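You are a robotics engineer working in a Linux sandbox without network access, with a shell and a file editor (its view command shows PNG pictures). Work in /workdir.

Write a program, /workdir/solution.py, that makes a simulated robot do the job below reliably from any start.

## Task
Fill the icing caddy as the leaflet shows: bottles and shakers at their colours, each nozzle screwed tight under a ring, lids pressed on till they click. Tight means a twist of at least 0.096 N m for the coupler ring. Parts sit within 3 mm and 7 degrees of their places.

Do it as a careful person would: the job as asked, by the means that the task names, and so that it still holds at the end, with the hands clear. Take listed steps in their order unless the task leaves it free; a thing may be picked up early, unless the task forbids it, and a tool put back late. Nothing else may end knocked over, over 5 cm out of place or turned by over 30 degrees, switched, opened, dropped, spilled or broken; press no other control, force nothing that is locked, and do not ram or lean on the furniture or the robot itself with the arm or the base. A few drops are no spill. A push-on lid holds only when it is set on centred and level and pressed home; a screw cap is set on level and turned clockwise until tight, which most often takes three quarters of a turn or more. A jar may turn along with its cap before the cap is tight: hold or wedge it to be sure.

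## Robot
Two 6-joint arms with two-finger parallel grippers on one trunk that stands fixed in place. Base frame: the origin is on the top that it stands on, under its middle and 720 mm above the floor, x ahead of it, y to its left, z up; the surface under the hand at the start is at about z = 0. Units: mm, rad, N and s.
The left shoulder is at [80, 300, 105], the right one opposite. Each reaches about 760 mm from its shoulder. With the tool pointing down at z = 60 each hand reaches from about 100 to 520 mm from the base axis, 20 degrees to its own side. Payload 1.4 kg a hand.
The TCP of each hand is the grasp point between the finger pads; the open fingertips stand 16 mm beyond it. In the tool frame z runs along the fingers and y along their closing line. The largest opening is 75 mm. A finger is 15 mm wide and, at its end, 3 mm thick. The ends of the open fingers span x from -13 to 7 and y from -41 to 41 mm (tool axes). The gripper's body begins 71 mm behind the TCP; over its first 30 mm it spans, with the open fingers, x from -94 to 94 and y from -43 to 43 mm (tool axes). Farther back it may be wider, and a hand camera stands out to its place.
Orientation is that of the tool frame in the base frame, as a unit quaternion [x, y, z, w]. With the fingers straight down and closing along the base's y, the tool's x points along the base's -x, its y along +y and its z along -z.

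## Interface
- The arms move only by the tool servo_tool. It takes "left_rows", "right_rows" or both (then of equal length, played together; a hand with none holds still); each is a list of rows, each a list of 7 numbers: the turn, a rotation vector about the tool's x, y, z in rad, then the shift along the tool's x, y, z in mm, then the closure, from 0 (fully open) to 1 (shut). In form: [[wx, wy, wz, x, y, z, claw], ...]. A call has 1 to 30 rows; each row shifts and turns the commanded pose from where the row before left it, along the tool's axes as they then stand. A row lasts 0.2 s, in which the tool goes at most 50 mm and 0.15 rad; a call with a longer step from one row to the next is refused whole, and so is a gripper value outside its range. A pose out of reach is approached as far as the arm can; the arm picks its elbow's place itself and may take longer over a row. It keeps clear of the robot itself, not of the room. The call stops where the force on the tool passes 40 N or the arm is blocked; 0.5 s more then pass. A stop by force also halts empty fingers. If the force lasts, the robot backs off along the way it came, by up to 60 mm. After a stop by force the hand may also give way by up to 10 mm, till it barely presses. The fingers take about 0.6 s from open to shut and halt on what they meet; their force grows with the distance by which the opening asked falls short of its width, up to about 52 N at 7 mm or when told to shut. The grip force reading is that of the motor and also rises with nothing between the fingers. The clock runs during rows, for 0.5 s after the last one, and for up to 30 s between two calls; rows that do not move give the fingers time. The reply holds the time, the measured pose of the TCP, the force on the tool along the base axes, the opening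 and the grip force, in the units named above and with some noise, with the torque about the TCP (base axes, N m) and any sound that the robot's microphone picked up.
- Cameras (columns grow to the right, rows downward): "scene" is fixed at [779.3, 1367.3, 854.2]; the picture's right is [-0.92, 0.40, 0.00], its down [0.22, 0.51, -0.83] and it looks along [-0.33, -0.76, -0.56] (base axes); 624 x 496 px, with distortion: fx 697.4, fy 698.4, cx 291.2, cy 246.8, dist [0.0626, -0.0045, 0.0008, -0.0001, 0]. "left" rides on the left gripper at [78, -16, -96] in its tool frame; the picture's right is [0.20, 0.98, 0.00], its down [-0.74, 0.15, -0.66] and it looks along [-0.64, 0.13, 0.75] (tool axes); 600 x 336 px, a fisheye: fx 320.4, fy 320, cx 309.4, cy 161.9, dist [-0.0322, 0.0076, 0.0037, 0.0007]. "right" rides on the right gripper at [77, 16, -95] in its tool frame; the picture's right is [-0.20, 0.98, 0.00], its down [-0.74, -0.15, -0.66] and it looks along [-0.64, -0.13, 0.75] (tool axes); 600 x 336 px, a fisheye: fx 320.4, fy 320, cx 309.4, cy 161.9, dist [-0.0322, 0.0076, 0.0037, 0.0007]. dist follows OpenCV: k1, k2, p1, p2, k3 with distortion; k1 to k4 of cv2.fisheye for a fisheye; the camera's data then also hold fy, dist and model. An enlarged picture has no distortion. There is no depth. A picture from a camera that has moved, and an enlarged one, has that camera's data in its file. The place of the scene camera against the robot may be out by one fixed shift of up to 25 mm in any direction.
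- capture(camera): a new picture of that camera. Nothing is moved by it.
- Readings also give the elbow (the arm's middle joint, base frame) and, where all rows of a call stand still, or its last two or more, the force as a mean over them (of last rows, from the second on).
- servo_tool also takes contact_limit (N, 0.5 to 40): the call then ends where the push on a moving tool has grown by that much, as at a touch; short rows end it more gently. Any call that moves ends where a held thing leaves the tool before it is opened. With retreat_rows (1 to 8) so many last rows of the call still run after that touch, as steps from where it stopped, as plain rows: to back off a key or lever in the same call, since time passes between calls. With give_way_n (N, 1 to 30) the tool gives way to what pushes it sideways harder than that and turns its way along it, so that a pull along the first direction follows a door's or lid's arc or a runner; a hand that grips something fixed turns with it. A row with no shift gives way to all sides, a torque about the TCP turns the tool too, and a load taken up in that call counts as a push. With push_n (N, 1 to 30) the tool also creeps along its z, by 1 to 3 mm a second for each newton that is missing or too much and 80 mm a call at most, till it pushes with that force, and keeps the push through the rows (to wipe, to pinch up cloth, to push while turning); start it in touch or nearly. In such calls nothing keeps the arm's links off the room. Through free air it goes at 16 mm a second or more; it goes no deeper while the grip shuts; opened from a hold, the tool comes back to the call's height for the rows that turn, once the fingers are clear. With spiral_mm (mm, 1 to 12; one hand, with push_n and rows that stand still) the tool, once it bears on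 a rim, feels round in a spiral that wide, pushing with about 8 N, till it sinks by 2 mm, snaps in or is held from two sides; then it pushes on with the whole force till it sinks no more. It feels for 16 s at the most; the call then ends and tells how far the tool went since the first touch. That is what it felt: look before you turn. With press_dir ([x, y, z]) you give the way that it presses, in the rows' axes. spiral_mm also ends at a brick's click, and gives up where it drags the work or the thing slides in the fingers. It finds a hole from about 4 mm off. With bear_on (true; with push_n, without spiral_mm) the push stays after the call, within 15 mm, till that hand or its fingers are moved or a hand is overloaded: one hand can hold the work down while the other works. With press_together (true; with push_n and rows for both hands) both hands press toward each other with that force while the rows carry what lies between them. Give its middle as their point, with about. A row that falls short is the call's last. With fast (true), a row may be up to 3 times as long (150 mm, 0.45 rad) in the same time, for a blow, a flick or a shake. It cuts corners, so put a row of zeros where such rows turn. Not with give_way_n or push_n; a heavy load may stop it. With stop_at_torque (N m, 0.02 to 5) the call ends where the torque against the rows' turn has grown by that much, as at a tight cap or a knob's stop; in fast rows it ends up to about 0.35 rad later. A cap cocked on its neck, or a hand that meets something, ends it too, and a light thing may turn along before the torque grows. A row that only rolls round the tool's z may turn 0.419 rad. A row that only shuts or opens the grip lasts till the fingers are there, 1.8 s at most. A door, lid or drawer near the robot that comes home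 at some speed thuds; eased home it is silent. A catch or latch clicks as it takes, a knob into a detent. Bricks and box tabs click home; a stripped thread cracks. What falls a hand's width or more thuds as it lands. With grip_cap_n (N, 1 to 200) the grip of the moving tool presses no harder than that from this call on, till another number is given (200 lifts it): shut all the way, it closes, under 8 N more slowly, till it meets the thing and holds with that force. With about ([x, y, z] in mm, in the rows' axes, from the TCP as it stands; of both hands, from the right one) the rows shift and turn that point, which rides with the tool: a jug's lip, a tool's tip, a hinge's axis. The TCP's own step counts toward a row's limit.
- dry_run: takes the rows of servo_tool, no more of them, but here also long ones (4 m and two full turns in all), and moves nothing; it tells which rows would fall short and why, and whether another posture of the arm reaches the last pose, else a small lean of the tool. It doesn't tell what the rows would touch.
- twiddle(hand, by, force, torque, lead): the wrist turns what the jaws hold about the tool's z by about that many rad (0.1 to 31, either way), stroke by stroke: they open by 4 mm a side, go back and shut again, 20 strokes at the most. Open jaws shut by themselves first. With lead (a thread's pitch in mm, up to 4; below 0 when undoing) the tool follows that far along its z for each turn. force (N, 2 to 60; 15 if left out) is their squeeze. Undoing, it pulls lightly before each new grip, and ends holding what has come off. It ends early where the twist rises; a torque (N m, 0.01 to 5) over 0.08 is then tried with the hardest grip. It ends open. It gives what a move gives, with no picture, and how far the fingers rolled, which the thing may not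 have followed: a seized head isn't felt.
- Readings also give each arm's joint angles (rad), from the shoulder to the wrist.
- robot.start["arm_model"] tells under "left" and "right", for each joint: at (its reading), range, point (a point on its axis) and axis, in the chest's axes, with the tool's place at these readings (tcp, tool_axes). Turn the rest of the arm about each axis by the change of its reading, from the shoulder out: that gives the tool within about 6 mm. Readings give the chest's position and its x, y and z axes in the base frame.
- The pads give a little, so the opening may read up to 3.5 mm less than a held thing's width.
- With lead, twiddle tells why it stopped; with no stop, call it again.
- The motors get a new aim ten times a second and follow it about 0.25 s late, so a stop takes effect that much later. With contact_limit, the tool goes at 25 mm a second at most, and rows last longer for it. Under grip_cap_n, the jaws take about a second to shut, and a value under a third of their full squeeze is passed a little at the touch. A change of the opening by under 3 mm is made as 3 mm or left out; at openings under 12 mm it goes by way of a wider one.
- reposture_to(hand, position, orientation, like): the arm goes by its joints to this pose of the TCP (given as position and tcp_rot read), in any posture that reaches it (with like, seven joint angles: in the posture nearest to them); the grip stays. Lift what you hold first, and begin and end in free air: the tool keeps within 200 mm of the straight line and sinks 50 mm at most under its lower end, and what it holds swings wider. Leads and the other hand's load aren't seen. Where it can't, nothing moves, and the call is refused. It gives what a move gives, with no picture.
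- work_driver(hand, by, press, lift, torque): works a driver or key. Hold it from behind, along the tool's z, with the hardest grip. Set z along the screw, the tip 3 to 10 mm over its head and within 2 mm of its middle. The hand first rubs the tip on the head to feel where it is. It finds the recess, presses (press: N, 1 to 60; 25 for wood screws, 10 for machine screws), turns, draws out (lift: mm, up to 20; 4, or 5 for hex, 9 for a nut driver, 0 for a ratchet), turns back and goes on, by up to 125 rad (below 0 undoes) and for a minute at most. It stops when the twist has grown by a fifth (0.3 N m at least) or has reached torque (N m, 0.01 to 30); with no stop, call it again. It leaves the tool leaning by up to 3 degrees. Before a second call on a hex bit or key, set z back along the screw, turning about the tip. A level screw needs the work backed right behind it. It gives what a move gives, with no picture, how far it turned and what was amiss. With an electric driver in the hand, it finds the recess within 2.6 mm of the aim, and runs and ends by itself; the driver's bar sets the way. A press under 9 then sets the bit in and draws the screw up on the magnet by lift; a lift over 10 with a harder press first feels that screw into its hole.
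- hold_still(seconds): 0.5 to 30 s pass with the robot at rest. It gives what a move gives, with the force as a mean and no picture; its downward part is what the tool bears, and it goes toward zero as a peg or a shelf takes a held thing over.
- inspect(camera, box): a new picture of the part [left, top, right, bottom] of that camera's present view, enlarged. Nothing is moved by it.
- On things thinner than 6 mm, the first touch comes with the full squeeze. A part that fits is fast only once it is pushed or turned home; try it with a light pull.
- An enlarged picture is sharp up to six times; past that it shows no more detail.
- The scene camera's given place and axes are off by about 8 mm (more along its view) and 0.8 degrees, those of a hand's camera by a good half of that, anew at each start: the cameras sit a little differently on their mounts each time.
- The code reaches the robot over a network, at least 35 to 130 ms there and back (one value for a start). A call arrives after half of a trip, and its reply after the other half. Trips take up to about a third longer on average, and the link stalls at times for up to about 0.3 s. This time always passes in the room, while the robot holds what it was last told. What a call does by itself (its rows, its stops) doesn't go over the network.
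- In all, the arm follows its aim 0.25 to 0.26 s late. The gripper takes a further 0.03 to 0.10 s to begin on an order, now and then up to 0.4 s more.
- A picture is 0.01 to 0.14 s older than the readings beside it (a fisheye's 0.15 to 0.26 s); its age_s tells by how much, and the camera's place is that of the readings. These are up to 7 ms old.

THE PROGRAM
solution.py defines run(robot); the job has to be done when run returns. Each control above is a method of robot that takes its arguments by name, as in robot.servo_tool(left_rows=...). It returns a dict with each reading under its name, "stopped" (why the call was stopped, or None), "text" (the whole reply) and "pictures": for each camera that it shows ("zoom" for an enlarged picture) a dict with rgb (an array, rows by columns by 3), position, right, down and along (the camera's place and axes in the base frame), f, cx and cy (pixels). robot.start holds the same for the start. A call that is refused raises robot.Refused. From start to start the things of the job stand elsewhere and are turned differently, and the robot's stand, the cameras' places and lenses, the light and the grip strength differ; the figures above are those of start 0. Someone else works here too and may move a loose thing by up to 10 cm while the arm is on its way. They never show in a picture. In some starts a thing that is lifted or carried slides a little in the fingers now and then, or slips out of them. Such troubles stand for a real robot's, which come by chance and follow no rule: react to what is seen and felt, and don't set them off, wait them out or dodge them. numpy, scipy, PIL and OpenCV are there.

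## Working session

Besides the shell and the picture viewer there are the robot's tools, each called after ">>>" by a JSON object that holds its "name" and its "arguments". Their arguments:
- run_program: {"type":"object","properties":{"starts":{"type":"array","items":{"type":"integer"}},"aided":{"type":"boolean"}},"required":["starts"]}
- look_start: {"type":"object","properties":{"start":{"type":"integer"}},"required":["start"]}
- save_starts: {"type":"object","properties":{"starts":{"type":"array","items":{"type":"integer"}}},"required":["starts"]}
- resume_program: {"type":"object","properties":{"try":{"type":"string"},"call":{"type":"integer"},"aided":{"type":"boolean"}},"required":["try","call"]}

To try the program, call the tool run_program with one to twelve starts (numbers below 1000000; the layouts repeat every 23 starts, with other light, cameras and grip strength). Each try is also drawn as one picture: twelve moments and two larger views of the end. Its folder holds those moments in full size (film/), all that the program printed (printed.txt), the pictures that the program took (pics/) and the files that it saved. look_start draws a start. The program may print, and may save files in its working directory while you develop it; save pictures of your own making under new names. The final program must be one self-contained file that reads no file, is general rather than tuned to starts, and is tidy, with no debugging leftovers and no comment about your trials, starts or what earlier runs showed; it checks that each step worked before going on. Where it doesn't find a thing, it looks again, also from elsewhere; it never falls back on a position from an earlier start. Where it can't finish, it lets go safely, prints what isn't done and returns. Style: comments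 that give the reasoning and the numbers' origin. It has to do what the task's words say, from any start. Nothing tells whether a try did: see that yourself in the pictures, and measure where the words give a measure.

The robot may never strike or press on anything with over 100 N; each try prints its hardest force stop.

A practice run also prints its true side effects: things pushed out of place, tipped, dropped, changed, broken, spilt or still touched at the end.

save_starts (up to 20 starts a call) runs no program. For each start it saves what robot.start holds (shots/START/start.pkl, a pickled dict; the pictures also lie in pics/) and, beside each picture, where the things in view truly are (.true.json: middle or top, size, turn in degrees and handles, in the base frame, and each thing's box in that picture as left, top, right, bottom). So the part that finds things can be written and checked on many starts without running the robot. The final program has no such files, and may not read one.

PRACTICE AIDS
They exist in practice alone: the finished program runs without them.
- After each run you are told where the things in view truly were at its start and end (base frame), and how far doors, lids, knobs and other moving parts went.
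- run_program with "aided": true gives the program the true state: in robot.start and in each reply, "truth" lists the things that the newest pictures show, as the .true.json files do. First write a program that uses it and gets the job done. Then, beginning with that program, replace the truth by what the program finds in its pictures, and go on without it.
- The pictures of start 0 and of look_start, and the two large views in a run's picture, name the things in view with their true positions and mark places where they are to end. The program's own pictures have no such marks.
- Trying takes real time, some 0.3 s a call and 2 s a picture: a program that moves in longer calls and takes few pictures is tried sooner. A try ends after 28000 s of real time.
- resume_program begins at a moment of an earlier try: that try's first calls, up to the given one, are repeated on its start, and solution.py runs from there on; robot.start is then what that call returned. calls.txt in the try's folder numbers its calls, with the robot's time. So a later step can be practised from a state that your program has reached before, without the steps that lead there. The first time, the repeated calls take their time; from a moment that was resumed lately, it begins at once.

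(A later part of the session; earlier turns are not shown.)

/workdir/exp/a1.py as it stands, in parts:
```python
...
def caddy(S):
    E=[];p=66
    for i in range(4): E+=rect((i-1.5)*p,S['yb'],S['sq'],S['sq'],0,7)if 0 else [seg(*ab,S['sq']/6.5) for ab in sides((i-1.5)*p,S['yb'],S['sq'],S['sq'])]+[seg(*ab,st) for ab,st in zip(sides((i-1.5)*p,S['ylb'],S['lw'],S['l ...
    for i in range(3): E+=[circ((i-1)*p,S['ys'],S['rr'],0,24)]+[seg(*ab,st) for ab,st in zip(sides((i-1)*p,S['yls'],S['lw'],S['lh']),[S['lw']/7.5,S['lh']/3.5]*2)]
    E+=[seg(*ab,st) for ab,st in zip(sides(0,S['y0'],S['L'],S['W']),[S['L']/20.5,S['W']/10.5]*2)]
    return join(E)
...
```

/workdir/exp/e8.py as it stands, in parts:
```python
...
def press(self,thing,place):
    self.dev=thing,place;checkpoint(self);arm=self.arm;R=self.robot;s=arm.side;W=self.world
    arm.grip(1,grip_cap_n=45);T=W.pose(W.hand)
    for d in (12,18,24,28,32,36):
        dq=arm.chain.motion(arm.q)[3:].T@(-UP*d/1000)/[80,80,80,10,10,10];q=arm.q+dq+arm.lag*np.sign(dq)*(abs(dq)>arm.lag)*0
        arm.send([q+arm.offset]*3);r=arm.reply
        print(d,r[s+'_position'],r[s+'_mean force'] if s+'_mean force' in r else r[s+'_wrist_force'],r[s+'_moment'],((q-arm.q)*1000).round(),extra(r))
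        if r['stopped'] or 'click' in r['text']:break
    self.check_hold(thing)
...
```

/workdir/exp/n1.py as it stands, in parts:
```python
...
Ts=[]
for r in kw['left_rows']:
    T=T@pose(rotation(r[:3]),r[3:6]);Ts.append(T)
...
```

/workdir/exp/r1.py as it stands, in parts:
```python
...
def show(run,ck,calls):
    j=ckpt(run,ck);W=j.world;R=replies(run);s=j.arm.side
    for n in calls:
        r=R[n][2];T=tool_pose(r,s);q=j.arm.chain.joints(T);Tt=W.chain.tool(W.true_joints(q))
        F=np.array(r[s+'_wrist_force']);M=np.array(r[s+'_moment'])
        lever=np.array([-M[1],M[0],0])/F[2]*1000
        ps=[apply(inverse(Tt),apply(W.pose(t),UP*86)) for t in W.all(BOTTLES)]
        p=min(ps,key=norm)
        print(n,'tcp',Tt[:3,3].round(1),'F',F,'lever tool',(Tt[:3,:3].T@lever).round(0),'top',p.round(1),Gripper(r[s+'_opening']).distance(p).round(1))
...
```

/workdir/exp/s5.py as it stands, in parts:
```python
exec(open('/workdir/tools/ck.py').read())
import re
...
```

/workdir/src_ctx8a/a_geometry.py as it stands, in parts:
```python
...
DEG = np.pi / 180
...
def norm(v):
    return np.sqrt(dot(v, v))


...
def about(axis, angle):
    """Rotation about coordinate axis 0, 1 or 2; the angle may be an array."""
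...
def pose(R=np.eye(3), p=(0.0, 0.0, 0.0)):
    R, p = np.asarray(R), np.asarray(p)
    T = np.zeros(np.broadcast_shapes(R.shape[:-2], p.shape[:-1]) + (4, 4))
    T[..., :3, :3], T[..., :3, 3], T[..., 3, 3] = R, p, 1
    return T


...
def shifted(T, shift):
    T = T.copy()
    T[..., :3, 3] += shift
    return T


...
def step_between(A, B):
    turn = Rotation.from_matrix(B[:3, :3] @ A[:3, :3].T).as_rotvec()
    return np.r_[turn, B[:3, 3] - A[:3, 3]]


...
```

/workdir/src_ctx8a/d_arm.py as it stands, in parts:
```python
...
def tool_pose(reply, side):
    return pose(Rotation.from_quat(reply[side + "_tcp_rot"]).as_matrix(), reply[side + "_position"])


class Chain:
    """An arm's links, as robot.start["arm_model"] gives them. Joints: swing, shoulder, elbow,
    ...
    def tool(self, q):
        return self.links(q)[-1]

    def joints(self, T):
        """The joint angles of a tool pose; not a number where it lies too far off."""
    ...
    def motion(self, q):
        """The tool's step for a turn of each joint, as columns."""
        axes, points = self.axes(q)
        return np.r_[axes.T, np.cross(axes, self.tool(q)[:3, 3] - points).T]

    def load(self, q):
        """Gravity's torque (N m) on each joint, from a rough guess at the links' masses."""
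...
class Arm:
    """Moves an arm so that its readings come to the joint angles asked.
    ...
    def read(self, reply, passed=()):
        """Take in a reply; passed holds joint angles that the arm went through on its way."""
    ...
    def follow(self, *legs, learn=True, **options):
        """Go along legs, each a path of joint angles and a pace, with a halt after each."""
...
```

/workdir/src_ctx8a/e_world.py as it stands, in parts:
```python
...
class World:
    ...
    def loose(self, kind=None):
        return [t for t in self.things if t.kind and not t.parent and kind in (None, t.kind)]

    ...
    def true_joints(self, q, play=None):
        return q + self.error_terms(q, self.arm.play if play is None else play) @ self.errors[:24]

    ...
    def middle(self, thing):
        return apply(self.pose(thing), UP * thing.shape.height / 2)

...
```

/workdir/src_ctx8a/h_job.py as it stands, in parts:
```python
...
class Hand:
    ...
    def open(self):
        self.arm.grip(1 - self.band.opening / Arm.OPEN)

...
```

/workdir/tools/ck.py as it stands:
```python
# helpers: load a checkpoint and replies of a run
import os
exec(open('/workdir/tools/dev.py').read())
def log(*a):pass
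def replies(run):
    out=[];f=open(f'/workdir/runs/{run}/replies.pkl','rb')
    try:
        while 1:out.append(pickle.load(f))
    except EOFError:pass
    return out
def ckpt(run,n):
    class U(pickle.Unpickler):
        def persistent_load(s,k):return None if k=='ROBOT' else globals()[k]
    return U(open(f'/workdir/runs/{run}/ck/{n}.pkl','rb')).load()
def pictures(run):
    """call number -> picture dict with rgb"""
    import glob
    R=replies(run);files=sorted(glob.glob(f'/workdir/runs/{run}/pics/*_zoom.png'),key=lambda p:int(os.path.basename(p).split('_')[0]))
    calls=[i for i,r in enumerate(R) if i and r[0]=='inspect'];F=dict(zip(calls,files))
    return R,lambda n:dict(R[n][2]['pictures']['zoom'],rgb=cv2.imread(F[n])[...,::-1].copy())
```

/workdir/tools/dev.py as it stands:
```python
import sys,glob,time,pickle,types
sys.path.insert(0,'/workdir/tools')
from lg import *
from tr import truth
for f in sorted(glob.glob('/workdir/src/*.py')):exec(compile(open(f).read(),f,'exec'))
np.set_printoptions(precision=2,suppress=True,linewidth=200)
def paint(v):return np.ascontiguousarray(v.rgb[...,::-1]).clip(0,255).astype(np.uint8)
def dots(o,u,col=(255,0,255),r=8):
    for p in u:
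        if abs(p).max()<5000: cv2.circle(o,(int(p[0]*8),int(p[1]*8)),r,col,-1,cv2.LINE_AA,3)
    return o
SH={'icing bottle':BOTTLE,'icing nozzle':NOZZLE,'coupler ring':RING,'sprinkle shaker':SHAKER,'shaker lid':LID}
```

```bash
cd /workdir; export OPENBLAS_NUM_THREADS=1; cat > exp/t60.py <<'E'
exec(open('/workdir/tools/ck.py').read())
import glob,re
np.set_printoptions(precision=2,suppress=True,linewidth=200)
for run in sorted(glob.glob('/workdir/runs/03[23]_*')):
    run=run.split('/')[-1]
    R=replies(run);side='left' if any('left_rows' in r[1] for r in R[1:30]) else 'right'
    ch=Chain(side)
    for l in open(f'/workdir/runs/{run}/log.txt'):
        m=re.match(r'(\d+) +move \[(.*?)\]',l)
        if not m:continue
        n=int(m[1]);e=np.array(m[2].split(),float)
        r=R[n][2];q=ch.joints(tool_pose(r,side))
        if (e[3]<-35 and q[3]>1.2) or (run=='033_start60' and q[3]>1.33):
            w=np.r_[r[side+'_moment'],np.array(r.get(side+'_mean force',r[side+'_wrist_force']))/1000]
            print(run,n,'q',q,'e',e,'tau',ch.motion(q).T@w)
E
timeout 300 python3 exp/t60.py
```

```text
032_start16 706 q [-0.13  0.51  1.3   1.41  0.   -1.25] e [  59. -123.  198.  -66.   -7. -826.] tau [ 0.35 -0.6  -0.45 -0.   -0.17  0.05]
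032_start17 531 q [-0.16  0.66  1.07  1.44  0.02 -1.41] e [  14.  -74.  127.  -44.    0. -373.] tau [ 0.34 -0.17 -0.16 -0.05 -0.08  0.03]
032_start17 538 q [-0.16  0.55  1.23  1.37  0.03 -1.91] e [  15. -177.  290. -105.    3. -878.] tau [-0.04 -1.56 -1.68 -0.74  0.2  -0.08]
032_start19 511 q [-0.51  0.41  1.44  1.29  0.06 -1.13] e [  135.   -95.   143.   -38.    -1. -1289.] tau [-0.22 -1.15 -1.16 -0.34  0.29 -0.03]
032_start19 518 q [-0.52  0.41  1.44  1.29  0.06 -1.15] e [  123.   -99.   147.   -37.    -2. -1221.] tau [ 0.01 -0.98 -0.92 -0.2   0.17 -0.02]
032_start2 607 q [-0.53  0.44  1.39  1.31  0.02 -1.03] e [  115.   -85.   128.   -36.     0. -1097.] tau [-0.22 -0.33 -0.09  0.13  0.09  0.05]
032_start6 139 q [ 0.29  0.91  0.6   1.44 -0.09 -0.56] e [ -3.  -7.  50. -41.  -0.   1.] tau [-0.06 -0.12  0.08  0.21 -0.    0.02]
032_start6 504 q [-0.17  0.63  1.1   1.42  0.02 -1.49] e [  10.  -79.  130.  -53.    1. -341.] tau [-0.32 -0.03 -0.26 -0.25  0.13 -0.02]
032_start6 511 q [-0.16  0.57  1.2   1.39  0.02 -1.86] e [   8. -136.  228.  -77.   -6. -718.] tau [-0.04 -1.62 -1.79 -0.86  0.2  -0.11]
032_start7 503 q [-0.52  0.46  1.37  1.36  0.   -1.12] e [  132.   -98.   150.   -39.     1. -1293.] tau [ 0.06 -0.95 -0.89 -0.17  0.09 -0.03]
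032_start7 512 q [-0.52  0.45  1.39  1.34 -0.   -1.12] e [  125.  -109.   169.   -58.    -4. -1197.] tau [-0.29  0.16  0.15 -0.03  0.1  -0.04]
033_start47 99 q [-0.01  0.85  0.57  1.41  0.06  0.48] e [ -1.  -9.  -4. -96.   2.  -5.] tau [ 0.11  0.65  0.89  0.77 -0.06 -0.07]
033_start47 101 q [-0.01  0.9   0.56  1.41  0.06  0.51] e [  1.  10.  -9. -98.   2.  -2.] tau [-0.08 -0.19 -0.67 -0.92  0.01  0.06]
033_start47 139 q [0.03 0.92 0.45 1.35 0.11 0.44] e [ -1.   8. -37. -95.  -0.  -4.] tau [-0.07  0.63  0.71  0.61  0.04 -0.05]
033_start47 145 q [ 0.03  0.89  0.55  1.4  -0.22 -1.09] e [  1.   7.  15. -93.   2.   1.] tau [ 0.16 -0.3  -0.4  -0.41 -0.1  -0.05]
033_start47 147 q [ 0.03  0.92  0.53  1.4  -0.22 -1.1 ] e [  -1.   -6.   27. -110.   -2.    0.] tau [-0.11 -0.25 -0.67 -0.89  0.06 -0.16]
033_start47 162 q [ 0.03  0.86  0.51  1.39 -0.22 -1.1 ] e [ -2.   7.  16. -56.  -2.  -2.] tau [-0.02  0.49  0.25 -0.01 -0.02 -0.01]
033_start47 166 q [-0.07  0.78  0.72  1.45 -0.01  1.93] e [ -2.  -5. -14. -57.  -4.  -1.] tau [-0.25 -0.38 -0.7  -0.73  0.09  0.05]
033_start47 168 q [-0.06  0.8   0.75  1.44 -0.01  1.94] e [ -0.   1.  -7. -59.   1.  -1.] tau [-0.31 -0.33 -0.75 -0.81  0.08  0.1 ]
033_start47 208 q [ 0.06  0.82  0.62  1.42 -0.07 -0.58] e [  4. -31.  34. -85.   6.   4.] tau [-0.08  0.62  0.9   0.77 -0.01  0.1 ]
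033_start47 210 q [ 0.06  0.88  0.59  1.41 -0.07 -0.61] e [ -1. -10.   9. -97.  -0.  -2.] tau [-0.09  0.72  1.    0.88  0.05  0.12]
033_start47 255 q [-0.29  0.66  0.79  1.45  0.    0.06] e [ -1. -19.  10. -37.  -1.   2.] tau [ 0.07  0.59  0.99  0.82 -0.03  0.01]
033_start47 335 q [-0.28  0.67  0.77  1.46  0.   -0.02] e [  2.  -2.   6. -48.   3.   6.] tau [-0.04 -0.28 -0.19 -0.07  0.01 -0.  ]
033_start47 345 q [-0.29  0.78  0.78  1.45  0.   -0.02] e [ -2. -14.  -0. -54.  -0.   1.] tau [ 0.06  0.22  0.46  0.39 -0.02 -0.01]
033_start47 352 q [-0.32  0.78  0.83  1.45  0.    0.37] e [  2.  -1.   7. -36.  -0.   0.] tau [-0.03  0.02  0.24  0.26  0.   -0.04]
033_start47 354 q [-0.32  0.77  0.83  1.45  0.    0.36] e [ -1.  -5.   7. -36.   0.  -3.] tau [-0.02  0.19  0.36  0.26 -0.02 -0.02]
033_start47 355 q [-0.33  0.7   0.76  1.46 -0.    0.36] e [ -3.  -4.  -3. -40.  -1.  -3.] tau [ 0.05  0.16 -0.15 -0.37 -0.    0.06]
033_start49 58 q [ 0.21  0.89  0.56  1.3  -0.01 -0.11] e [ -1. -38.  72. -40.  -1.   3.] tau [ 0.03  0.5   0.76  0.75 -0.02  0.01]
033_start49 437 q [-0.18  0.63  1.08  1.4   0.02 -1.31] e [  33. -125.  201.  -79.   -1. -602.] tau [ 0.01 -0.52 -0.62 -0.35  0.05 -0.04]
033_start49 444 q [-0.17  0.53  1.26  1.35  0.02 -1.92] e [   36.  -229.   371.  -129.    -4. -1196.] tau [-0.04 -1.56 -1.47 -0.55  0.18 -0.04]
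033_start51 75 q [ 0.33  0.95  0.51  1.42  0.25 -2.01] e [ -4.  -9.  15. -59.   4.  -8.] tau [-0.23  0.47  0.75  0.76 -0.09  0.23]
033_start51 77 q [ 0.34  1.    0.49  1.41  0.24 -2.01] e [  3.  17.  -3. -65.  -3.  -2.] tau [-0.44  0.62  0.84  0.8   0.01  0.19]
033_start51 431 q [-0.2   0.59  1.14  1.37 -0.02 -1.46] e [  54. -183.  295. -112.    2. -985.] tau [-0.28  0.17 -0.12 -0.24  0.14 -0.03]
033_start51 438 q [-0.2   0.51  1.27  1.33 -0.04 -1.85] e [   57.  -261.   415.  -151.    11. -1356.] tau [ 0.19 -0.7  -0.86 -0.42  0.04 -0.07]
033_start55 457 q [-0.15  0.56  1.21  1.36  0.06 -1.64] e [  41. -191.  315. -112.   -0. -982.] tau [ 0.02 -0.06  0.01  0.01  0.06 -0.08]
033_start55 466 q [-0.16  0.5   1.31  1.31  0.06 -1.91] e [   47.  -265.   437.  -169.     9. -1337.] tau [ 0.16 -0.58 -0.43 -0.08 -0.01  0.02]
033_start60 16 q [-0.62  0.2   1.31  1.36  0.76 -1.2 ] e [ 2.  6. -0. 19. -3. 12.] tau [ 0.35  0.01 -0.41 -0.31  0.01 -0.11]
033_start60 26 q [-0.46 -0.19  2.02  1.38  0.66 -0.49] e [ -6.  -3.  -3.  -6.   1. -13.] tau [ 0.13  0.02 -0.29 -0.14  0.14 -0.08]
033_start60 61 q [-0.96 -0.44  2.17  1.38  0.67 -0.62] e [ 3. -5. -4. -7.  3.  4.] tau [ 0.12  0.04 -0.3  -0.15  0.12 -0.08]
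033_start60 78 q [ 0.13 -0.88  2.23  1.34 -0.12 -1.78] e [ -3.   5.  11.  -2.  -0. -11.] tau [-0.05 -0.14 -0.34 -0.12  0.1  -0.05]
033_start60 112 q [-0.02  0.92  0.48  1.28 -0.09 -0.55] e [   1.   -0.    3. -159.   -3.    5.] tau [0.   0.59 0.75 0.67 0.01 0.1 ]
033_start60 115 q [-0.21  0.31  1.06  1.37  0.59 -1.14] e [ 0. -8. -2. 26. -7.  3.] tau [ 0.53 -0.15 -0.58 -0.47 -0.07 -0.11]
033_start60 117 q [-0.04  0.89  0.51  1.33  0.24  0.98] e [  -5.  -19.   13. -168.   -3.   -1.] tau [-0.18  0.85  1.03  0.89  0.08 -0.18]
033_start60 119 q [-0.04  0.83  0.42  1.34  0.25  0.98] e [ -4.  16. -49.  -5.   2.  -4.] tau [-0.   -0.11 -0.35 -0.49  0.02  0.06]
033_start60 120 q [-0.75  0.23  1.19  1.37 -0.6   1.26] e [ 0. -9. -4. 14. 12. -5.] tau [-0.38 -0.15 -0.66 -0.51 -0.04  0.12]
033_start60 167 q [0.3  0.84 0.59 1.39 0.1  0.67] e [   0.   -8.    6. -121.   -5.   -2.] tau [ 0.09  0.76  0.99  0.82 -0.05 -0.1 ]
033_start60 169 q [0.3  0.8  0.45 1.36 0.08 0.67] e [  0. -13. -18. -99.  -8.   3.] tau [ 0.   -0.15 -0.54 -0.79  0.02  0.08]
033_start60 171 q [-0.76  0.22  1.2   1.35 -0.61  1.26] e [ 0. -9. -0. -8. -0. -1.] tau [-0.23 -0.18 -0.66 -0.48 -0.07  0.09]
033_start60 174 q [ 0.36  0.87  0.61  1.39 -0.07 -0.82] e [  -4.   21.   12. -114.   -4.   -1.] tau [-0.06  0.32  0.4   0.28  0.01  0.06]
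033_start60 176 q [ 0.36  0.83  0.5   1.37 -0.06 -0.82] e [ -4.   3.   7. -96.   2.  -0.] tau [ 0.01  0.61  0.48  0.23 -0.04  0.01]
033_start60 177 q [-0.21  0.3   1.07  1.35  0.59 -1.15] e [  2.  -3.  -1.   8. -13.   4.] tau [ 0.58 -0.14 -0.62 -0.51 -0.08 -0.08]
033_start60 179 q [ 0.4   0.87  0.6   1.4   0.03 -0.8 ] e [  -2.   27.   -6. -103.   -7.   -1.] tau [-0.2   0.16  0.19  0.09  0.08  0.03]
033_start60 181 q [ 0.4   0.85  0.42  1.37  0.04 -0.8 ] e [  -1.   12.  -53. -105.    7.   -0.] tau [-0.12  0.   -0.43 -0.74 -0.03 -0.02]
033_start60 183 q [-0.21  0.31  1.05  1.35  0.6  -1.15] e [ -5.   3. -11.   5.  -2.  -6.] tau [ 0.62 -0.09 -0.68 -0.6  -0.04 -0.15]
033_start60 185 q [0.26 0.86 0.62 1.4  0.02 0.64] e [  -3.    9.   22. -105.   -4.    2.] tau [-0.05 -0.06 -0.12 -0.18  0.06 -0.03]
033_start60 187 q [0.27 0.89 0.58 1.39 0.03 0.64] e [   0.    2.    5. -121.    9.    1.] tau [-0.16 -0.15 -0.72 -1.01  0.04  0.06]
033_start60 189 q [0.27 0.92 0.61 1.38 0.03 0.64] e [ -2. -59.  -6. -86.  -2.  -1.] tau [-0.42 -5.26 -3.21 -0.6   0.12 -0.01]
033_start60 192 q [0.27 0.98 0.64 1.39 0.02 0.64] e [ -1.   6.  -5. -65.   6.  -3.] tau [-0.18 -0.35 -0.91 -1.05  0.03  0.04]
033_start60 194 q [0.28 0.91 0.73 1.41 0.03 0.65] e [ -3.   5. -17.  -3.   8.  -4.] tau [-0.35 -0.05 -0.34 -0.44  0.11  0.01]
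033_start60 196 q [0.3  0.84 0.88 1.38 0.02 0.67] e [-2.  3.  1. 17. -3.  1.] tau [-0.29 -0.37 -0.97 -0.94  0.07  0.08]
033_start60 199 q [0.3  0.86 0.76 1.42 0.02 0.67] e [ -1.  -3.  -8. -58.  -4.  -3.] tau [-0.01  1.04  1.32  0.92  0.09 -0.13]
033_start60 202 q [-0.76  0.56  1.18  1.36  0.04 -0.06] e [ 1. -1. 10.  4. 16. -4.] tau [ 0.01  0.06 -0.65 -0.76  0.05 -0.  ]
033_start60 214 q [-0.76  0.54  1.2   1.34  0.03 -0.09] e [ 4.  4. -8. 28. -4.  3.] tau [-0.12  0.66  1.01  0.55  0.05 -0.01]
033_start60 228 q [-0.75  0.49  1.16  1.38  0.03 -0.16] e [ 4. -9.  0. 19.  3. 10.] tau [-0.14  0.35  0.87  0.66  0.01  0.02]
033_start60 271 q [-0.36  0.46  1.28  1.41  0.26 -1.2 ] e [ 1. -9.  4. -0. -1.  1.] tau [-0.3   0.44  0.87  0.54 -0.11  0.09]
033_start60 295 q [ 0.07  0.83  0.63  1.39  0.03 -1.64] e [  -2.  -16.   12. -108.   -8.   -1.] tau [-0.16  0.15  0.3   0.26  0.03  0.1 ]
033_start60 297 q [ 0.07  0.86  0.62  1.4   0.05 -1.64] e [  -3.  -26.   31. -107.   10.    1.] tau [ 0.28 -1.44 -1.5  -1.09  0.04 -0.17]
033_start60 298 q [ 0.07  0.89  0.6   1.37  0.04 -1.66] e [ -2. -79. -40. -89.   9. -19.] tau [ 0.59 -6.25 -2.85  0.53  0.31  0.06]
033_start60 301 q [ 0.08  0.9   0.58  1.37  0.07 -1.66] e [  8. -77. -54. -90.  35. -12.] tau [ 0.46 -4.66 -2.85 -0.67  0.36 -0.17]
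033_start60 304 q [ 0.08  0.9   0.58  1.37  0.07 -1.67] e [  9. -77. -53. -86.  37.  -9.] tau [ 0.8  -6.18 -3.91 -1.06  0.34 -0.21]
033_start60 307 q [ 0.08  0.91  0.6   1.36  0.06 -1.69] e [   8.  -73.  -30. -100.   29.  -20.] tau [ 0.62 -4.84 -3.19 -1.    0.33 -0.22]
033_start60 310 q [ 0.07  0.9   0.62  1.35  0.05 -1.67] e [ 11. -47. -76. -83.  27. -16.] tau [ 0.84 -5.78 -4.   -1.44  0.28 -0.24]
033_start64 1229 q [-0.33  0.42  1.43  1.32  0.   -1.96] e [  209.  -145.   213.   -54.     5. -2998.] tau [ 0.01 -0.67 -0.89 -0.47  0.02 -0.04]
033_start67 588 q [-0.02  0.46  1.37  1.3  -0.02 -1.87] e [  213.   -97.   152.   -39.    -1. -3209.] tau [-0.06 -1.12 -1.38 -0.63  0.14 -0.13]
```

```bash
cd /workdir; ls runs/033_start60 runs/033_start60/pics | head -40; ls shots | head -50 | tr '\n' ' '; ls shots/14 shots/14/pics; cat shots/14/pics/*scene.true.json | head -c 1500
```

```text
runs/033_start60:
calls.txt
ck
film
film.png
fits
log.txt
pics
printed.txt
replies.pkl
solution.py

runs/033_start60/pics:
000_left.json
000_left.png
000_right.json
000_right.png
000_scene.json
000_scene.png
002_zoom.json
002_zoom.png
005_zoom.json
005_zoom.png
007_zoom.json
007_zoom.png
010_zoom.json
010_zoom.png
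011_zoom.json
011_zoom.png
012_zoom.json
012_zoom.png
013_zoom.json
013_zoom.png
014_zoom.json
014_zoom.png
015_zoom.json
015_zoom.png
016_zoom.json
016_zoom.png
017_zoom.json
0 1 10 11 12 13 14 15 16 17 18 19 2 20 21 22 23 24 25 26 27 28 29 3 30 31 32 33 34 35 36 37 38 39 4 5 6 7 8 9 shots/14:
pics
start.pkl

shots/14/pics:
000_left.json
000_left.png
000_left.true.json
000_right.json
000_right.png
000_right.true.json
000_scene.json
000_scene.png
000_scene.true.json
{"time_s": 0.0, "things": [{"name": "sprinkle shaker", "centre": [548.0, 616.0, 16.0], "size": [32.0, 32.0, 52.0], "yaw": -130.0, "tilt": 90, "foot_top_z": [-3.0, 35.0], "box": [221, 415, 263, 453]}, {"name": "icing bottle", "centre": [597.0, 400.0, 49.0], "size": [40.0, 40.0, 86.0], "yaw": -135.0, "tilt": 0, "foot_top_z": [6.0, 92.0], "box": [178, 284, 214, 333]}, {"name": "icing nozzle", "centre": [392.0, 305.0, 22.0], "size": [24.0, 22.0, 32.0], "yaw": 158.0, "tilt": 0, "foot_top_z": [6.0, 38.0], "box": [300, 252, 313, 269]}, {"name": "icing bottle", "centre": [697.0, 300.0, 49.0], "size": [40.0, 40.0, 86.0], "yaw": 11.0, "tilt": 0, "foot_top_z": [6.0, 92.0], "box": [119, 248, 152, 294]}, {"name": "icing nozzle", "centre": [340.0, 286.0, 22.0], "size": [24.0, 22.0, 32.0], "yaw": 54.0, "tilt": 0, "foot_top_z": [6.0, 38.0], "box": [326, 241, 337, 259]}, {"name": "icing bottle", "centre": [658.0, 460.0, 49.0], "size": [40.0, 40.0, 86.0], "yaw": -135.0, "tilt": 0, "foot_top_z": [6.0, 92.0], "box": [138, 318, 179, 370]}, {"name": "icing nozzle", "centre": [137.0, 226.0, 16.0], "size": [24.0, 22.0, 32.0], "yaw": 82.0, "tilt": 0, "foot_top_z": [0.0, 32.0], "box": [416, 211, 428, 227]}, {"name": "icing bottle", "centre": [684.0, 406.0, 49.0], "size": [40.0, 40.0, 86.0], "yaw": 138.0, "tilt": 0, "foot_top_z": [6.0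, 92.0], "box": [121, 294, 160, 340]}, {"name": "icing nozzle", "centre": [145.0, 202.0, 8.0], "size": [24.0, 22.0, 32.0], "yaw": 38.0, "tilt": 104, "foot_top_z": [-12.0, 
```

```bash
cd /workdir; export OPENBLAS_NUM_THREADS=1; cat > exp/t61.py <<'E'
exec(open('/workdir/tools/ck.py').read())
import glob,re,json
np.set_printoptions(precision=1,suppress=True,linewidth=200)
for run in sorted(glob.glob('/workdir/runs/03[23]_*')):
    run=run.split('/')[-1];s=int(run.split('start')[1])%23
    T={}
    for ss in (s,s+23):
      for f in glob.glob(f'/workdir/shots/{ss}/pics/*.true.json'):
        for t in json.load(open(f))['things']:
            if 'centre' in t:T[(t['name'],)+tuple(t['centre'])]=1
    ns=sorted(int(os.path.basename(p)[:-4]) for p in glob.glob(f'/workdir/runs/{run}/ck/*.pkl'))
    j=ckpt(run,ns[0]);W=j.world
    D=[]
    for t in W.loose():
        m=W.middle(t);c=[np.array(k[1:]) for k in T if t.kind.name in k[0]]
        if c:
            c=min(c,key=lambda c:norm(c-m))
            if norm(c-m)<30:D.append(np.r_[c,c-m])
    D=np.array(D);j2=ckpt(run,ns[-1])
    print(run,len(D),'true-est mean',D[:,3:].mean(0),'sd',D[:,3:].std(0),'off0',W.errors[:6]/DEG,'off1',j2.world.errors[:6]/DEG,j2.world.errors[24:]/DEG,'caddy moved',j2.world.caddy.local[:3,3]-W.caddy.local[:3,3])
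E
timeout 300 python3 exp/t61.py
```

```text
032_start16 16 true-est mean [-14.4   8.4   0.8] sd [3.3 2.4 1.1] off0 [-0.5  0.1 -0.9 -3.3  0.8 -3.5] off1 [-0.5  0.3 -0.3 -3.6  0.7 -3.7] [-0.1 -1. ] caddy moved [-0.1 -1.2 -0. ]
032_start17 16 true-est mean [-4.8 -0.3  0.6] sd [1.3 0.8 0.8] off0 [-0.1 -0.  -0.7 -1.  -0.1  1.4] off1 [-0.1  0.3 -0.6 -1.1  0.1  1.6] [ 0.  -0.9] caddy moved [ 0.4 -0.8 -0.1]
032_start19 16 true-est mean [ 2.5 -5.3  0.6] sd [2.6 1.7 0.7] off0 [-0.2  0.7 -0.7  1.  -2.6  0.8] off1 [-0.2  0.8 -0.4  0.9 -2.9  0.7] [-0.2 -1. ] caddy moved [ 1.2 -0.9  0.1]
032_start2 16 true-est mean [ 2.3 -0.7  0.3] sd [1.4 1.8 0.4] off0 [ 0.1  0.4 -0.6  0.6 -0.3  1.3] off1 [ 0.1  0.5 -0.   0.4 -0.5  1.1] [ 0.1 -1.1] caddy moved [0. 0. 0.]
032_start6 16 true-est mean [-1.3 -5.5  0.3] sd [1.3 1.6 0.6] off0 [-0.2  0.3 -0.9 -0.  -2.4  1.1] off1 [-0.3  0.3 -0.8 -0.4 -2.4  1.2] [-0.  -0.8] caddy moved [ 0.7 -0.6 -0. ]
032_start7 16 true-est mean [-6.4  4.1  0.5] sd [2.5 1.2 0.8] off0 [-0.2  0.6 -1.1 -1.5  1.   0.2] off1 [-0.2  0.8 -0.5 -1.5  1.   0.1] [-0.  -1.5] caddy moved [0.5 0.2 0. ]
033_start47 16 true-est mean [14.6 -0.2  0.4] sd [0.8 1.  0.7] off0 [ 0.1 -0.1 -0.1  3.5  0.   0.3] off1 [ 0.1 -0.  -0.2  3.5  0.2  0.6] [-0.1 -0.2] caddy moved [ 0.1 -0.9  0. ]
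033_start49 16 true-est mean [ 5.8 -3.7  0.4] sd [0.9 1.  0.6] off0 [-0.3  0.2 -0.6  1.4 -2.3 -1.2] off1 [-0.4 -0.1 -0.5  1.2 -2.3 -1.3] [-0.1 -0.5] caddy moved [ 0.3 -0.9  0.1]
033_start51 16 true-est mean [11.4 -0.8  0.2] sd [0.8 0.8 0.2] off0 [-0.3  0.7 -0.1  2.5 -1.4 -2. ] off1 [-0.2  0.8 -0.2  2.6 -1.3 -1.8] [-0.1 -1.1] caddy moved [0.  0.3 0. ]
033_start54 16 true-est mean [ 7.5 -4.2  0.3] sd [1.5 2.4 0.5] off0 [-0.   0.2 -0.5  1.8 -1.5  0.4] off1 [-0.  -0.  -0.2  1.8 -1.5  0.7] [-0.1 -0.2] caddy moved [-0.2 -0.2 -0.1]
033_start55 16 true-est mean [ 1.2 -0.8  0.3] sd [1.  0.7 0.7] off0 [-0.3  0.8 -0.5  0.4 -1.2 -1.5] off1 [-0.3  0.8 -0.4  0.2 -1.3 -1.4] [-0.  -1.2] caddy moved [-0.3 -0.5 -0.1]
033_start57 16 true-est mean [1.5 3.5 0.4] sd [2.  0.8 0.7] off0 [ 0.  -0.4 -0.5  0.3  1.1  0.5] off1 [ 0.  -0.1 -0.8  0.3  1.1  0.6] [ 0.1 -0.3] caddy moved [ 1.2  1.  -0. ]
033_start58 15 true-est mean [-23.6   4.8   0.4] sd [3.2 2.5 0.6] off0 [-0.3  0.5 -1.5 -4.6  1.9  0.3] off1 [-0.3  0.9 -1.1 -4.9  1.6  0.2] [-0.  -0.8] caddy moved [ 0.2 -0.8  0.5]
033_start59 16 true-est mean [-17.6   0.1   0.1] sd [2.1 0.8 0.8] off0 [-0.3  0.1 -1.  -3.8 -0.   1.1] off1 [-0.3  0.4 -1.2 -3.9 -0.2  1.2] [-0.  -0.3] caddy moved [ 0.9 -0.4  0.1]
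033_start60 16 true-est mean [16.7 -7.4  0.4] sd [2.5 4.1 0.6] off0 [ 0.3  0.5  0.2  3.8 -1.6  2.7] off1 [ 0.2  1.  -0.1  3.9 -1.6  2.9] [ 0.1 -1.2] caddy moved [-1.  -0.9  0.1]
033_start61 16 true-est mean [4.7 2.3 0.4] sd [0.7 1.  0.9] off0 [-0.   0.7 -0.8  1.3  0.6 -0.7] off1 [-0.   0.3 -0.5  1.2  0.4 -0.7] [-0.  -0.7] caddy moved [-0.5  0.9 -0.1]
033_start64 16 true-est mean [-8.6 -0.7  0.3] sd [1.5 1.1 0.5] off0 [ 0.1  0.5 -1.1 -1.4  1.2  2.9] off1 [ 0.1  0.6 -1.1 -1.4  1.1  2.8] [ 0.  -0.7] caddy moved [ 0.8 -3.3  0.2]
033_start67 15 true-est mean [2.8 5.7 0.2] sd [3.  2.4 0.3] off0 [-0.1  1.1 -0.9  1.3  1.6 -2.1] off1 [-0.3  1.1 -0.5  1.2  1.6 -2. ] [ 0.1 -1.1] caddy moved [-0.5 -1.6 -0.1]
```

```bash
cd /workdir; export OPENBLAS_NUM_THREADS=1; cat > exp/t62.py <<'E'
exec(open('/workdir/tools/ck.py').read())
import glob,re,json
np.set_printoptions(precision=2,suppress=True,linewidth=200)
A=[];
for run in sorted(glob.glob('/workdir/runs/03[23]_*')):
    run=run.split('/')[-1];s=int(run.split('start')[1])%23
    T={}
    for ss in (s,s+23):
      for f in glob.glob(f'/workdir/shots/{ss}/pics/*.true.json'):
        for t in json.load(open(f))['things']:
            if 'centre' in t:T[(t['name'],)+tuple(t['centre'])]=1
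    ns=sorted(int(os.path.basename(p)[:-4]) for p in glob.glob(f'/workdir/runs/{run}/ck/*.pkl'))
    j=ckpt(run,ns[0]);W=j.world
    D=[]
    for t in W.loose():
        m=W.middle(t);c=[np.array(k[1:]) for k in T if t.kind.name in k[0]]
        if c:
            c=min(c,key=lambda c:norm(c-m))
            if norm(c-m)<30:D.append(np.r_[c,c-m])
    D=np.array(D);S=D[:,3:].mean(0)
    # rotation about z of the residual
    c=D[:,:2]-D[:,:2].mean(0);r=D[:,3:5]-S[:2];w=(c[:,0]*r[:,1]-c[:,1]*r[:,0]).sum()/(c**2).sum();k=(c*r).sum()/(c**2).sum()
    Sb=S[:2]+w*np.array([-1,1])*(W.chain.base[:2]-D[:,:2].mean(0))[::-1]
    out=[]
    for x in (390,):
        q=j.arm.chain.joints(pose(about(1,np.pi),[x,W.chain.base[1],115]))
        out.append(-(W.chain.tool(W.true_joints(q,0*q))-j.arm.chain.tool(q))[:3,3])
    print(run,'S',S,'turn %.2f scale %.3f'%(w/DEG,k),'S at base',Sb,'pred',*out)
    A.append((run,S,Sb,w,W.errors.copy(),j.arm.side))
    if run[-2:] in('47','60','51'):
        W=ckpt(run,ns[-1]).world
        R=replies(run);side='left';ch=Chain(side)
        for l in open(f'/workdir/runs/{run}/log.txt'):
            m=re.match(r'(\d+) +move \[(.*?)\]',l)
            if not m:continue
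            n=int(m[1]);e=np.array(m[2].split(),float)
            r=R[n][2];q=ch.joints(tool_pose(r,side))
            if e[3]<-35 and q[3]>1.2 and abs(e[5])<30 and abs(e[1])<40:
                print('    ',n,q,'real',ch.joints(shifted(W.chain.tool(W.true_joints(q,0*q)),S)))
pickle.dump(A,open('exp/shifts.pkl','wb'))
E
timeout 300 python3 exp/t62.py
```

```text
032_start16 S [-14.4    8.41   0.79] turn 0.79 scale -0.004 S at base [-13.87   3.88] pred [-15.29   8.08  -0.5 ]
032_start17 S [-4.79 -0.3   0.61] turn 0.21 scale -0.003 S at base [-4.79 -1.48] pred [-5.14 -1.1  -2.03]
032_start19 S [ 2.46 -5.25  0.56] turn -0.54 scale -0.005 S at base [ 3.63 -3.87] pred [ 3.01 -7.09 -2.98]
032_start2 S [ 2.3  -0.72  0.33] turn -0.33 scale -0.006 S at base [2.75 0.23] pred [ 1.24 -2.72 -2.5 ]
032_start6 S [-1.26 -5.51  0.34] turn -0.40 scale -0.002 S at base [-1.07 -3.2 ] pred [-1.89 -6.29 -2.8 ]
032_start7 S [-6.44  4.08  0.51] turn 0.50 scale -0.004 S at base [-7.17  2.63] pred [-7.76  4.37 -2.93]
033_start47 S [14.6  -0.18  0.37] turn -0.02 scale -0.004 S at base [14.6  -0.09] pred [15.46 -0.69 -3.46]
     99 [-0.01  0.85  0.57  1.41  0.06  0.48] real [-0.     nan   nan   nan  0.06  0.49]
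     101 [-0.01  0.9   0.56  1.41  0.06  0.51] real [-0.     nan   nan   nan  0.06  0.52]
     139 [0.03 0.92 0.45 1.35 0.11 0.44] real [0.03  nan  nan  nan 0.11 0.45]
     145 [ 0.03  0.89  0.55  1.4  -0.22 -1.09] real [ 0.03   nan   nan   nan -0.21 -1.08]
     147 [ 0.03  0.92  0.53  1.4  -0.22 -1.1 ] real [ 0.03   nan   nan   nan -0.22 -1.09]
     162 [ 0.03  0.86  0.51  1.39 -0.22 -1.1 ] real [ 0.03   nan   nan   nan -0.22 -1.1 ]
     166 [-0.07  0.78  0.72  1.45 -0.01  1.93] real [-0.06  0.94  0.44  1.64 -0.    1.94]
     168 [-0.06  0.8   0.75  1.44 -0.01  1.94] real [-0.05  0.95  0.49  1.63 -0.01  1.95]
     208 [ 0.06  0.82  0.62  1.42 -0.07 -0.58] real [ 0.06   nan   nan   nan -0.06 -0.58]
     210 [ 0.06  0.88  0.59  1.41 -0.07 -0.61] real [ 0.06   nan   nan   nan -0.07 -0.6 ]
     255 [-0.29  0.66  0.79  1.45  0.    0.06] real [-0.28  0.77  0.6   1.6   0.01  0.08]
     335 [-0.28  0.67  0.77  1.46  0.   -0.02] real [-0.27  0.8   0.56  1.62  0.01  0.  ]
     345 [-0.29  0.78  0.78  1.45  0.   -0.02] real [-0.27  0.91  0.56  1.61  0.   -0.  ]
     352 [-0.32  0.78  0.83  1.45  0.    0.37] real [-0.31  0.89  0.63  1.6   0.01  0.39]
     354 [-0.32  0.77  0.83  1.45  0.    0.36] real [-0.31  0.89  0.63  1.6   0.01  0.38]
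     355 [-0.33  0.7   0.76  1.46 -0.    0.36] real [-0.32  0.83  0.54  1.63  0.    0.38]
033_start49 S [ 5.77 -3.71  0.38] turn -0.21 scale -0.002 S at base [ 5.81 -2.47] pred [ 5.37 -4.49 -1.97]
033_start51 S [11.43 -0.77  0.17] turn 0.00 scale -0.003 S at base [11.43 -0.78] pred [11.5  -0.85 -1.65]
     75 [ 0.33  0.95  0.51  1.42  0.25 -2.01] real [ 0.33   nan   nan   nan  0.23 -2.05]
     77 [ 0.34  1.    0.49  1.41  0.24 -2.01] real [ 0.33   nan   nan   nan  0.22 -2.05]
033_start54 S [ 7.46 -4.2   0.29] turn -0.53 scale -0.003 S at base [ 6.98 -1.15] pred [ 7.14 -4.54 -1.69]
033_start55 S [ 1.15 -0.83  0.35] turn 0.05 scale -0.003 S at base [ 1.13 -1.11] pred [ 1.28 -1.13 -2.01]
033_start57 S [1.46 3.5  0.4 ] turn 0.35 scale -0.004 S at base [1.39 1.53] pred [ 1.08  2.89 -1.83]
033_start58 S [-23.59   4.76   0.37] turn 0.81 scale -0.004 S at base [-24.17   0.52] pred [-24.65   7.01  -1.14]
033_start59 S [-17.63   0.15   0.12] turn 0.35 scale -0.005 S at base [-17.71  -1.9 ] pred [-18.59   1.22  -1.24]
033_start60 S [16.68 -7.4   0.36] turn -0.91 scale -0.005 S at base [17.11 -2.33] pred [17.87 -8.8  -2.8 ]
     112 [-0.02  0.92  0.48  1.28 -0.09 -0.55] real [-0.03   nan   nan   nan -0.13 -0.51]
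     117 [-0.04  0.89  0.51  1.33  0.24  0.98] real [-0.05   nan   nan   nan  0.21  1.02]
     167 [0.3  0.84 0.59 1.39 0.1  0.67] real [0.28  nan  nan  nan 0.07 0.69]
     169 [0.3  0.8  0.45 1.36 0.08 0.67] real [0.28  nan  nan  nan 0.05 0.7 ]
     174 [ 0.36  0.87  0.61  1.39 -0.07 -0.82] real [ 0.34   nan   nan   nan -0.09 -0.79]
     176 [ 0.36  0.83  0.5   1.37 -0.06 -0.82] real [ 0.34   nan   nan   nan -0.09 -0.79]
     179 [ 0.4   0.87  0.6   1.4   0.03 -0.8 ] real [ 0.38   nan   nan   nan -0.   -0.77]
     181 [ 0.4   0.85  0.42  1.37  0.04 -0.8 ] real [ 0.38   nan   nan   nan  0.01 -0.77]
     185 [0.26 0.86 0.62 1.4  0.02 0.64] real [ 0.24   nan   nan   nan -0.01  0.67]
     187 [0.27 0.89 0.58 1.39 0.03 0.64] real [ 0.25   nan   nan   nan -0.    0.67]
     192 [0.27 0.98 0.64 1.39 0.02 0.64] real [ 0.26   nan   nan   nan -0.    0.67]
     199 [0.3  0.86 0.76 1.42 0.02 0.67] real [ 0.28  0.99  0.51  1.6  -0.01  0.69]
     295 [ 0.07  0.83  0.63  1.39  0.03 -1.64] real [ 0.05   nan   nan   nan -0.   -1.61]
     297 [ 0.07  0.86  0.62  1.4   0.05 -1.64] real [ 0.06   nan   nan   nan  0.01 -1.6 ]
033_start61 S [4.66 2.29 0.45] turn 0.05 scale -0.003 S at base [4.67 2.04] pred [ 4.31  2.06 -1.48]
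033_start64 S [-8.6  -0.72  0.31] turn 0.16 scale -0.004 S at base [-8.54 -1.74] pred [-9.16  0.45 -1.81]
033_start67 S [2.85 5.66 0.2 ] turn 0.79 scale -0.003 S at base [3.57 1.07] pred [ 3.89  6.98 -2.45]
```

```bash
cd /workdir; cat tools/build.py; cat > exp/x_limit.py <<'E'
def log(*a):pass
def run(robot):
    np.set_printoptions(precision=3,suppress=True,linewidth=200)
    arm=Arm(robot,'left')
    arm.follow(([[arm.q[0], -0.15, 1.5, 1.2, 0, 0]], 1))
    for swing in (0.1,1.3):
        for q1,q2 in ((0.2,1.3),(0.5,0.8),(0.7,0.55),(0.75,0.45),(0.1,0.45)):
            for q4 in (1.2,1.35,1.45,1.52):
                g=np.array([swing,q1,q2,q4,0,0])
                arm.offset[:]=0
                txt=''
                if q4>1.2:
                    row=arm.row(step_between(arm.command,arm.chain.tool(g)),0)
                    txt=robot.dry_run(left_rows=[row])['text']
                arm.follow(([g],0.8 if q4==1.2 else 0.4),learn=False)
                print(g[:4],'e',((arm.q-g)*1000).round()[:4],np.array(arm.reply['left_joint angles'])[[1,3,4]],arm.reply['stopped'],txt[:150].replace('\n','|'))
            if q2==0.45 and q1>.5:robot.capture(camera='scene')
        arm.follow(([[arm.q[0], -0.15, 1.5, 1.2, 0, 0]], 1))
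E
python3 tools/build.py exp/x_limit.py
```

```text
import sys,glob
parts=sorted(glob.glob('/workdir/src/*.py'))+sys.argv[1:]
open('/workdir/solution.py','w').write('\n\n'.join(open(p).read().rstrip('\n')+'\n' for p in parts))
```

>>> {"name": "run_program", "arguments": {"starts": [60]}}

```text
start 60: the program ran to its end; ended at 136 s after 75 calls; force stops 0; side effects: none; picture: runs/034_start60/film.png
truly, at the start (base frame, mm): sprinkle shaker middle [548.0, 616.0, 16.0], turned -130.0 degrees; icing bottle middle [597.0, 400.0, 49.0], turned -135.0 degrees; icing nozzle middle [392.0, 305.0, 22.0], turned 158.0 degrees; icing bottle middle [697.0, 300.0, 49.0], turned 11.0 degrees; icing nozzle middle [340.0, 286.0, 22.0], turned 54.0 degrees; icing bottle middle [658.0, 460.0, 49.0], turned -135.0 degrees; icing nozzle middle [137.0, 226.0, 16.0], turned 82.0 degrees; icing bottle middle [684.0, 406.0, 49.0], turned 138.0 degrees; icing nozzle middle [145.0, 202.0, 8.0], turned 38.0 degrees; sprinkle shaker middle [533.0, 513.0, 32.0], turned -134.0 degrees; sprinkle shaker middle [475.0, 356.0, 32.0], turned -79.0 degrees; coupler ring middle [209.0, 53.0, 14.0], turned -135.0 degrees; coupler ring middle [133.0, -11.0, 14.0], turned 68.0 degrees; coupler ring middle [182.0, 105.0, 14.0], turned -30.0 degrees; coupler ring middle [60.0, 148.0, 8.0], turned 47.0 degrees; shaker lid middle [258.0, 4.0, 13.0], turned -135.0 degrees
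truly, at the end (base frame, mm): sprinkle shaker middle [548.0, 616.0, 16.0], turned -130.0 degrees; icing bottle middle [597.0, 400.0, 49.0], turned -135.0 degrees; icing nozzle middle [392.0, 305.0, 22.0], turned 158.0 degrees; icing bottle middle [697.0, 300.0, 49.0], turned 11.0 degrees; icing nozzle middle [340.0, 286.0, 22.0], turned 54.0 degrees; icing bottle middle [658.0, 460.0, 49.0], turned -135.0 degrees; icing nozzle middle [137.0, 226.0, 16.0], turned 82.0 degrees; icing bottle middle [684.0, 406.0, 49.0], turned 138.0 degrees; icing nozzle middle [145.0, 202.0, 8.0], turned 38.0 degrees; sprinkle shaker middle [533.0, 513.0, 32.0], turned -134.0 degrees; sprinkle shaker middle [475.0, 356.0, 32.0], turned -79.0 degrees; coupler ring middle [209.0, 53.0, 14.0], turned -135.0 degrees; coupler ring middle [133.0, -11.0, 14.0], turned 68.0 degrees; coupler ring middle [182.0, 105.0, 14.0], turned -30.0 degrees; coupler ring middle [60.0, 148.0, 8.0], turned 47.0 degrees; shaker lid middle [258.0, 4.0, 13.0], turned -135.0 degrees
truly, parts that move: flags drawer slides from 0 (shut) to 220 (open) mm: 0 at the start, 0 to 0 on the way, 0 at the end
h
[0.1  0.7  0.55 1.52] e [   3.   12.    3. -110.] [0.709 0.559 1.405] None every row is in reach
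[0.1  0.75 0.45 1.2 ] e [ -4.  -6.   6. -15.] [0.744 0.456 1.185] None 
[0.1  0.75 0.45 1.35] e [  2. -15.  35. -29.] [0.747 0.463 1.335] None every row is in reach
[0.1  0.75 0.45 1.45] e [ -5.  26.   4. -98.] [0.775 0.457 1.349] None every row is in reach
[0.1  0.75 0.45 1.52] e [   3.  -18.   33. -153.] [0.73  0.485 1.365] None every row is in reach
[0.1  0.1  0.45 1.2 ] e [ -3. -22.  -2. -23.] [0.079 0.447 1.178] None 
[0.1  0.1  0.45 1.35] e [ 5.  9. 25.  2.] [0.105 0.485 1.347] None every row is in reach
[0.1  0.1  0.45 1.45] e [ -0. -22.  20.  -7.] [0.075 0.476 1.44 ] None every row is in reach
[0.1  0.1  0.45 1.52] e [  4. -14.  36. -27.] [0.089 0.48  1.497] None every row is in reach
[1.3 0.2 1.3 1.2] e [ 4. -2.  2. 15.] [0.197 1.304 1.213] None 
[1.3  0.2  1.3  1.35] e [ 0. -3.  0.  4.] [0.199 1.299 1.356] None every row is in reach
[1.3  0.2  1.3  1.45] e [ 2.  0. -1.  7.] [0.201 1.299 1.456] None every row is in reach
[1.3  0.2  1.3  1.52] e [ 2. -0.  2. -7.] [0.199 1.302 1.513] None every row is in reach
[1.3 0.5 0.8 1.2] e [-8. -0. -6. -1.] [0.497 0.798 1.197] None 
[1.3  0.5  0.8  1.35] e [-1.  0. 13.  8.] [0.497 0.819 1.354] None every row is in reach
[1.3  0.5  0.8  1.45] e [-0. -5.  9. -8.] [0.497 0.806 1.443] None every row is in reach
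[1.3  0.5  0.8  1.52] e [ 0. -1. -3. -8.] [0.499 0.798 1.513] None every row is in reach
[1.3  0.7  0.55 1.2 ] e [ -4. -16.  16. -13.] [0.689 0.559 1.192] None 
[1.3  0.7  0.55 1.35] e [ -2.  -2. -17.   4.] [0.696 0.536 1.351] None every row is in reach
[1.3  0.7  0.55 1.45] e [ 1. -5. 18. -1.] [0.696 0.565 1.45 ] None every row is in reach
[1.3  0.7  0.55 1.52] e [-5. -3.  6. -5.] [0.698 0.557 1.515] None every row is in reach
[1.3  0.75 0.45 1.2 ] e [ -1.  20. -42.  28.] [0.766 0.415 1.223] None 
[1.3  0.75 0.45 1.35] e [  0.  18. -39.  39.] [0.764 0.421 1.384] None every row is in reach
[1.3  0.75 0.45 1.45] e [ -0.  15. -10.  25.] [0.764 0.442 1.473] None every row is in reach
[1.3  0.75 0.45 1.52] e [-0. 10.  2.  1.] [0.761 0.45  1.522] None every row is in reach
[1.3  0.1  0.45 1.2 ] e [  5.   4. -13.   1.] [0.101 0.443 1.197] None 
[1.3  0.1  0.45 1.35] e [  3. -18.  45. -18.] [0.084 0.492 1.333] None every row is in reach
[1.3  0.1  0.45 1.45] e [ 1. 11.  7. -3.] [0.11  0.457 1.447] None every row is in reach
[1.3  0.1  0.45 1.52] e [ -0.  -7.   1. -11.] [0.08  0.475 1.496] None every row is in reach
```

```bash
cd /workdir; head -22 runs/034_start60/printed.txt
```

```text
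[0.1 0.2 1.3 1.2] e [-1. -5.  6.  7.] [0.195 1.306 1.208] None 
[0.1  0.2  1.3  1.35] e [ 2. -1.  3.  4.] [0.199 1.304 1.353] None every row is in reach
[0.1  0.2  1.3  1.45] e [ 1.  0. -2.  9.] [0.199 1.3   1.457] None every row is in reach
[0.1  0.2  1.3  1.52] e [ -0.  -3.  10. -24.] [0.199 1.309 1.497] None every row is in reach
[0.1 0.5 0.8 1.2] e [-1. -7. -1. -1.] [0.494 0.799 1.199] None 
[0.1  0.5  0.8  1.35] e [ 4. -0. 18.  7.] [0.497 0.824 1.353] None every row is in reach
[0.1  0.5  0.8  1.45] e [-3. -4. -6.  2.] [0.496 0.796 1.45 ] None every row is in reach
[0.1  0.5  0.8  1.52] e [  3.  -1.   9. -61.] [0.497 0.812 1.456] None every row is in reach
[0.1  0.7  0.55 1.2 ] e [ -5. -12.  15. -13.] [0.693 0.557 1.194] None 
[0.1  0.7  0.55 1.35] e [ 2. -3.  8.  3.] [0.696 0.562 1.351] None every row is in reach
[0.1  0.7  0.55 1.45] e [ -4.   4.  -1. -65.] [0.703 0.55  1.384] None every row is in reach
[0.1  0.7  0.55 1.52] e [   3.   12.    3. -110.] [0.709 0.559 1.405] None every row is in reach
[0.1  0.75 0.45 1.2 ] e [ -4.  -6.   6. -15.] [0.744 0.456 1.185] None 
[0.1  0.75 0.45 1.35] e [  2. -15.  35. -29.] [0.747 0.463 1.335] None every row is in reach
[0.1  0.75 0.45 1.45] e [ -5.  26.   4. -98.] [0.775 0.457 1.349] None every row is in reach
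[0.1  0.75 0.45 1.52] e [   3.  -18.   33. -153.] [0.73  0.485 1.365] None every row is in reach
[0.1  0.1  0.45 1.2 ] e [ -3. -22.  -2. -23.] [0.079 0.447 1.178] None 
[0.1  0.1  0.45 1.35] e [ 5.  9. 25.  2.] [0.105 0.485 1.347] None every row is in reach
[0.1  0.1  0.45 1.45] e [ -0. -22.  20.  -7.] [0.075 0.476 1.44 ] None every row is in reach
[0.1  0.1  0.45 1.52] e [  4. -14.  36. -27.] [0.089 0.48  1.497] None every row is in reach
[1.3 0.2 1.3 1.2] e [ 4. -2.  2. 15.] [0.197 1.304 1.213] None 
[1.3  0.2  1.3  1.35] e [ 0. -3.  0.  4.] [0.199 1.299 1.356] None every row is in reach
```

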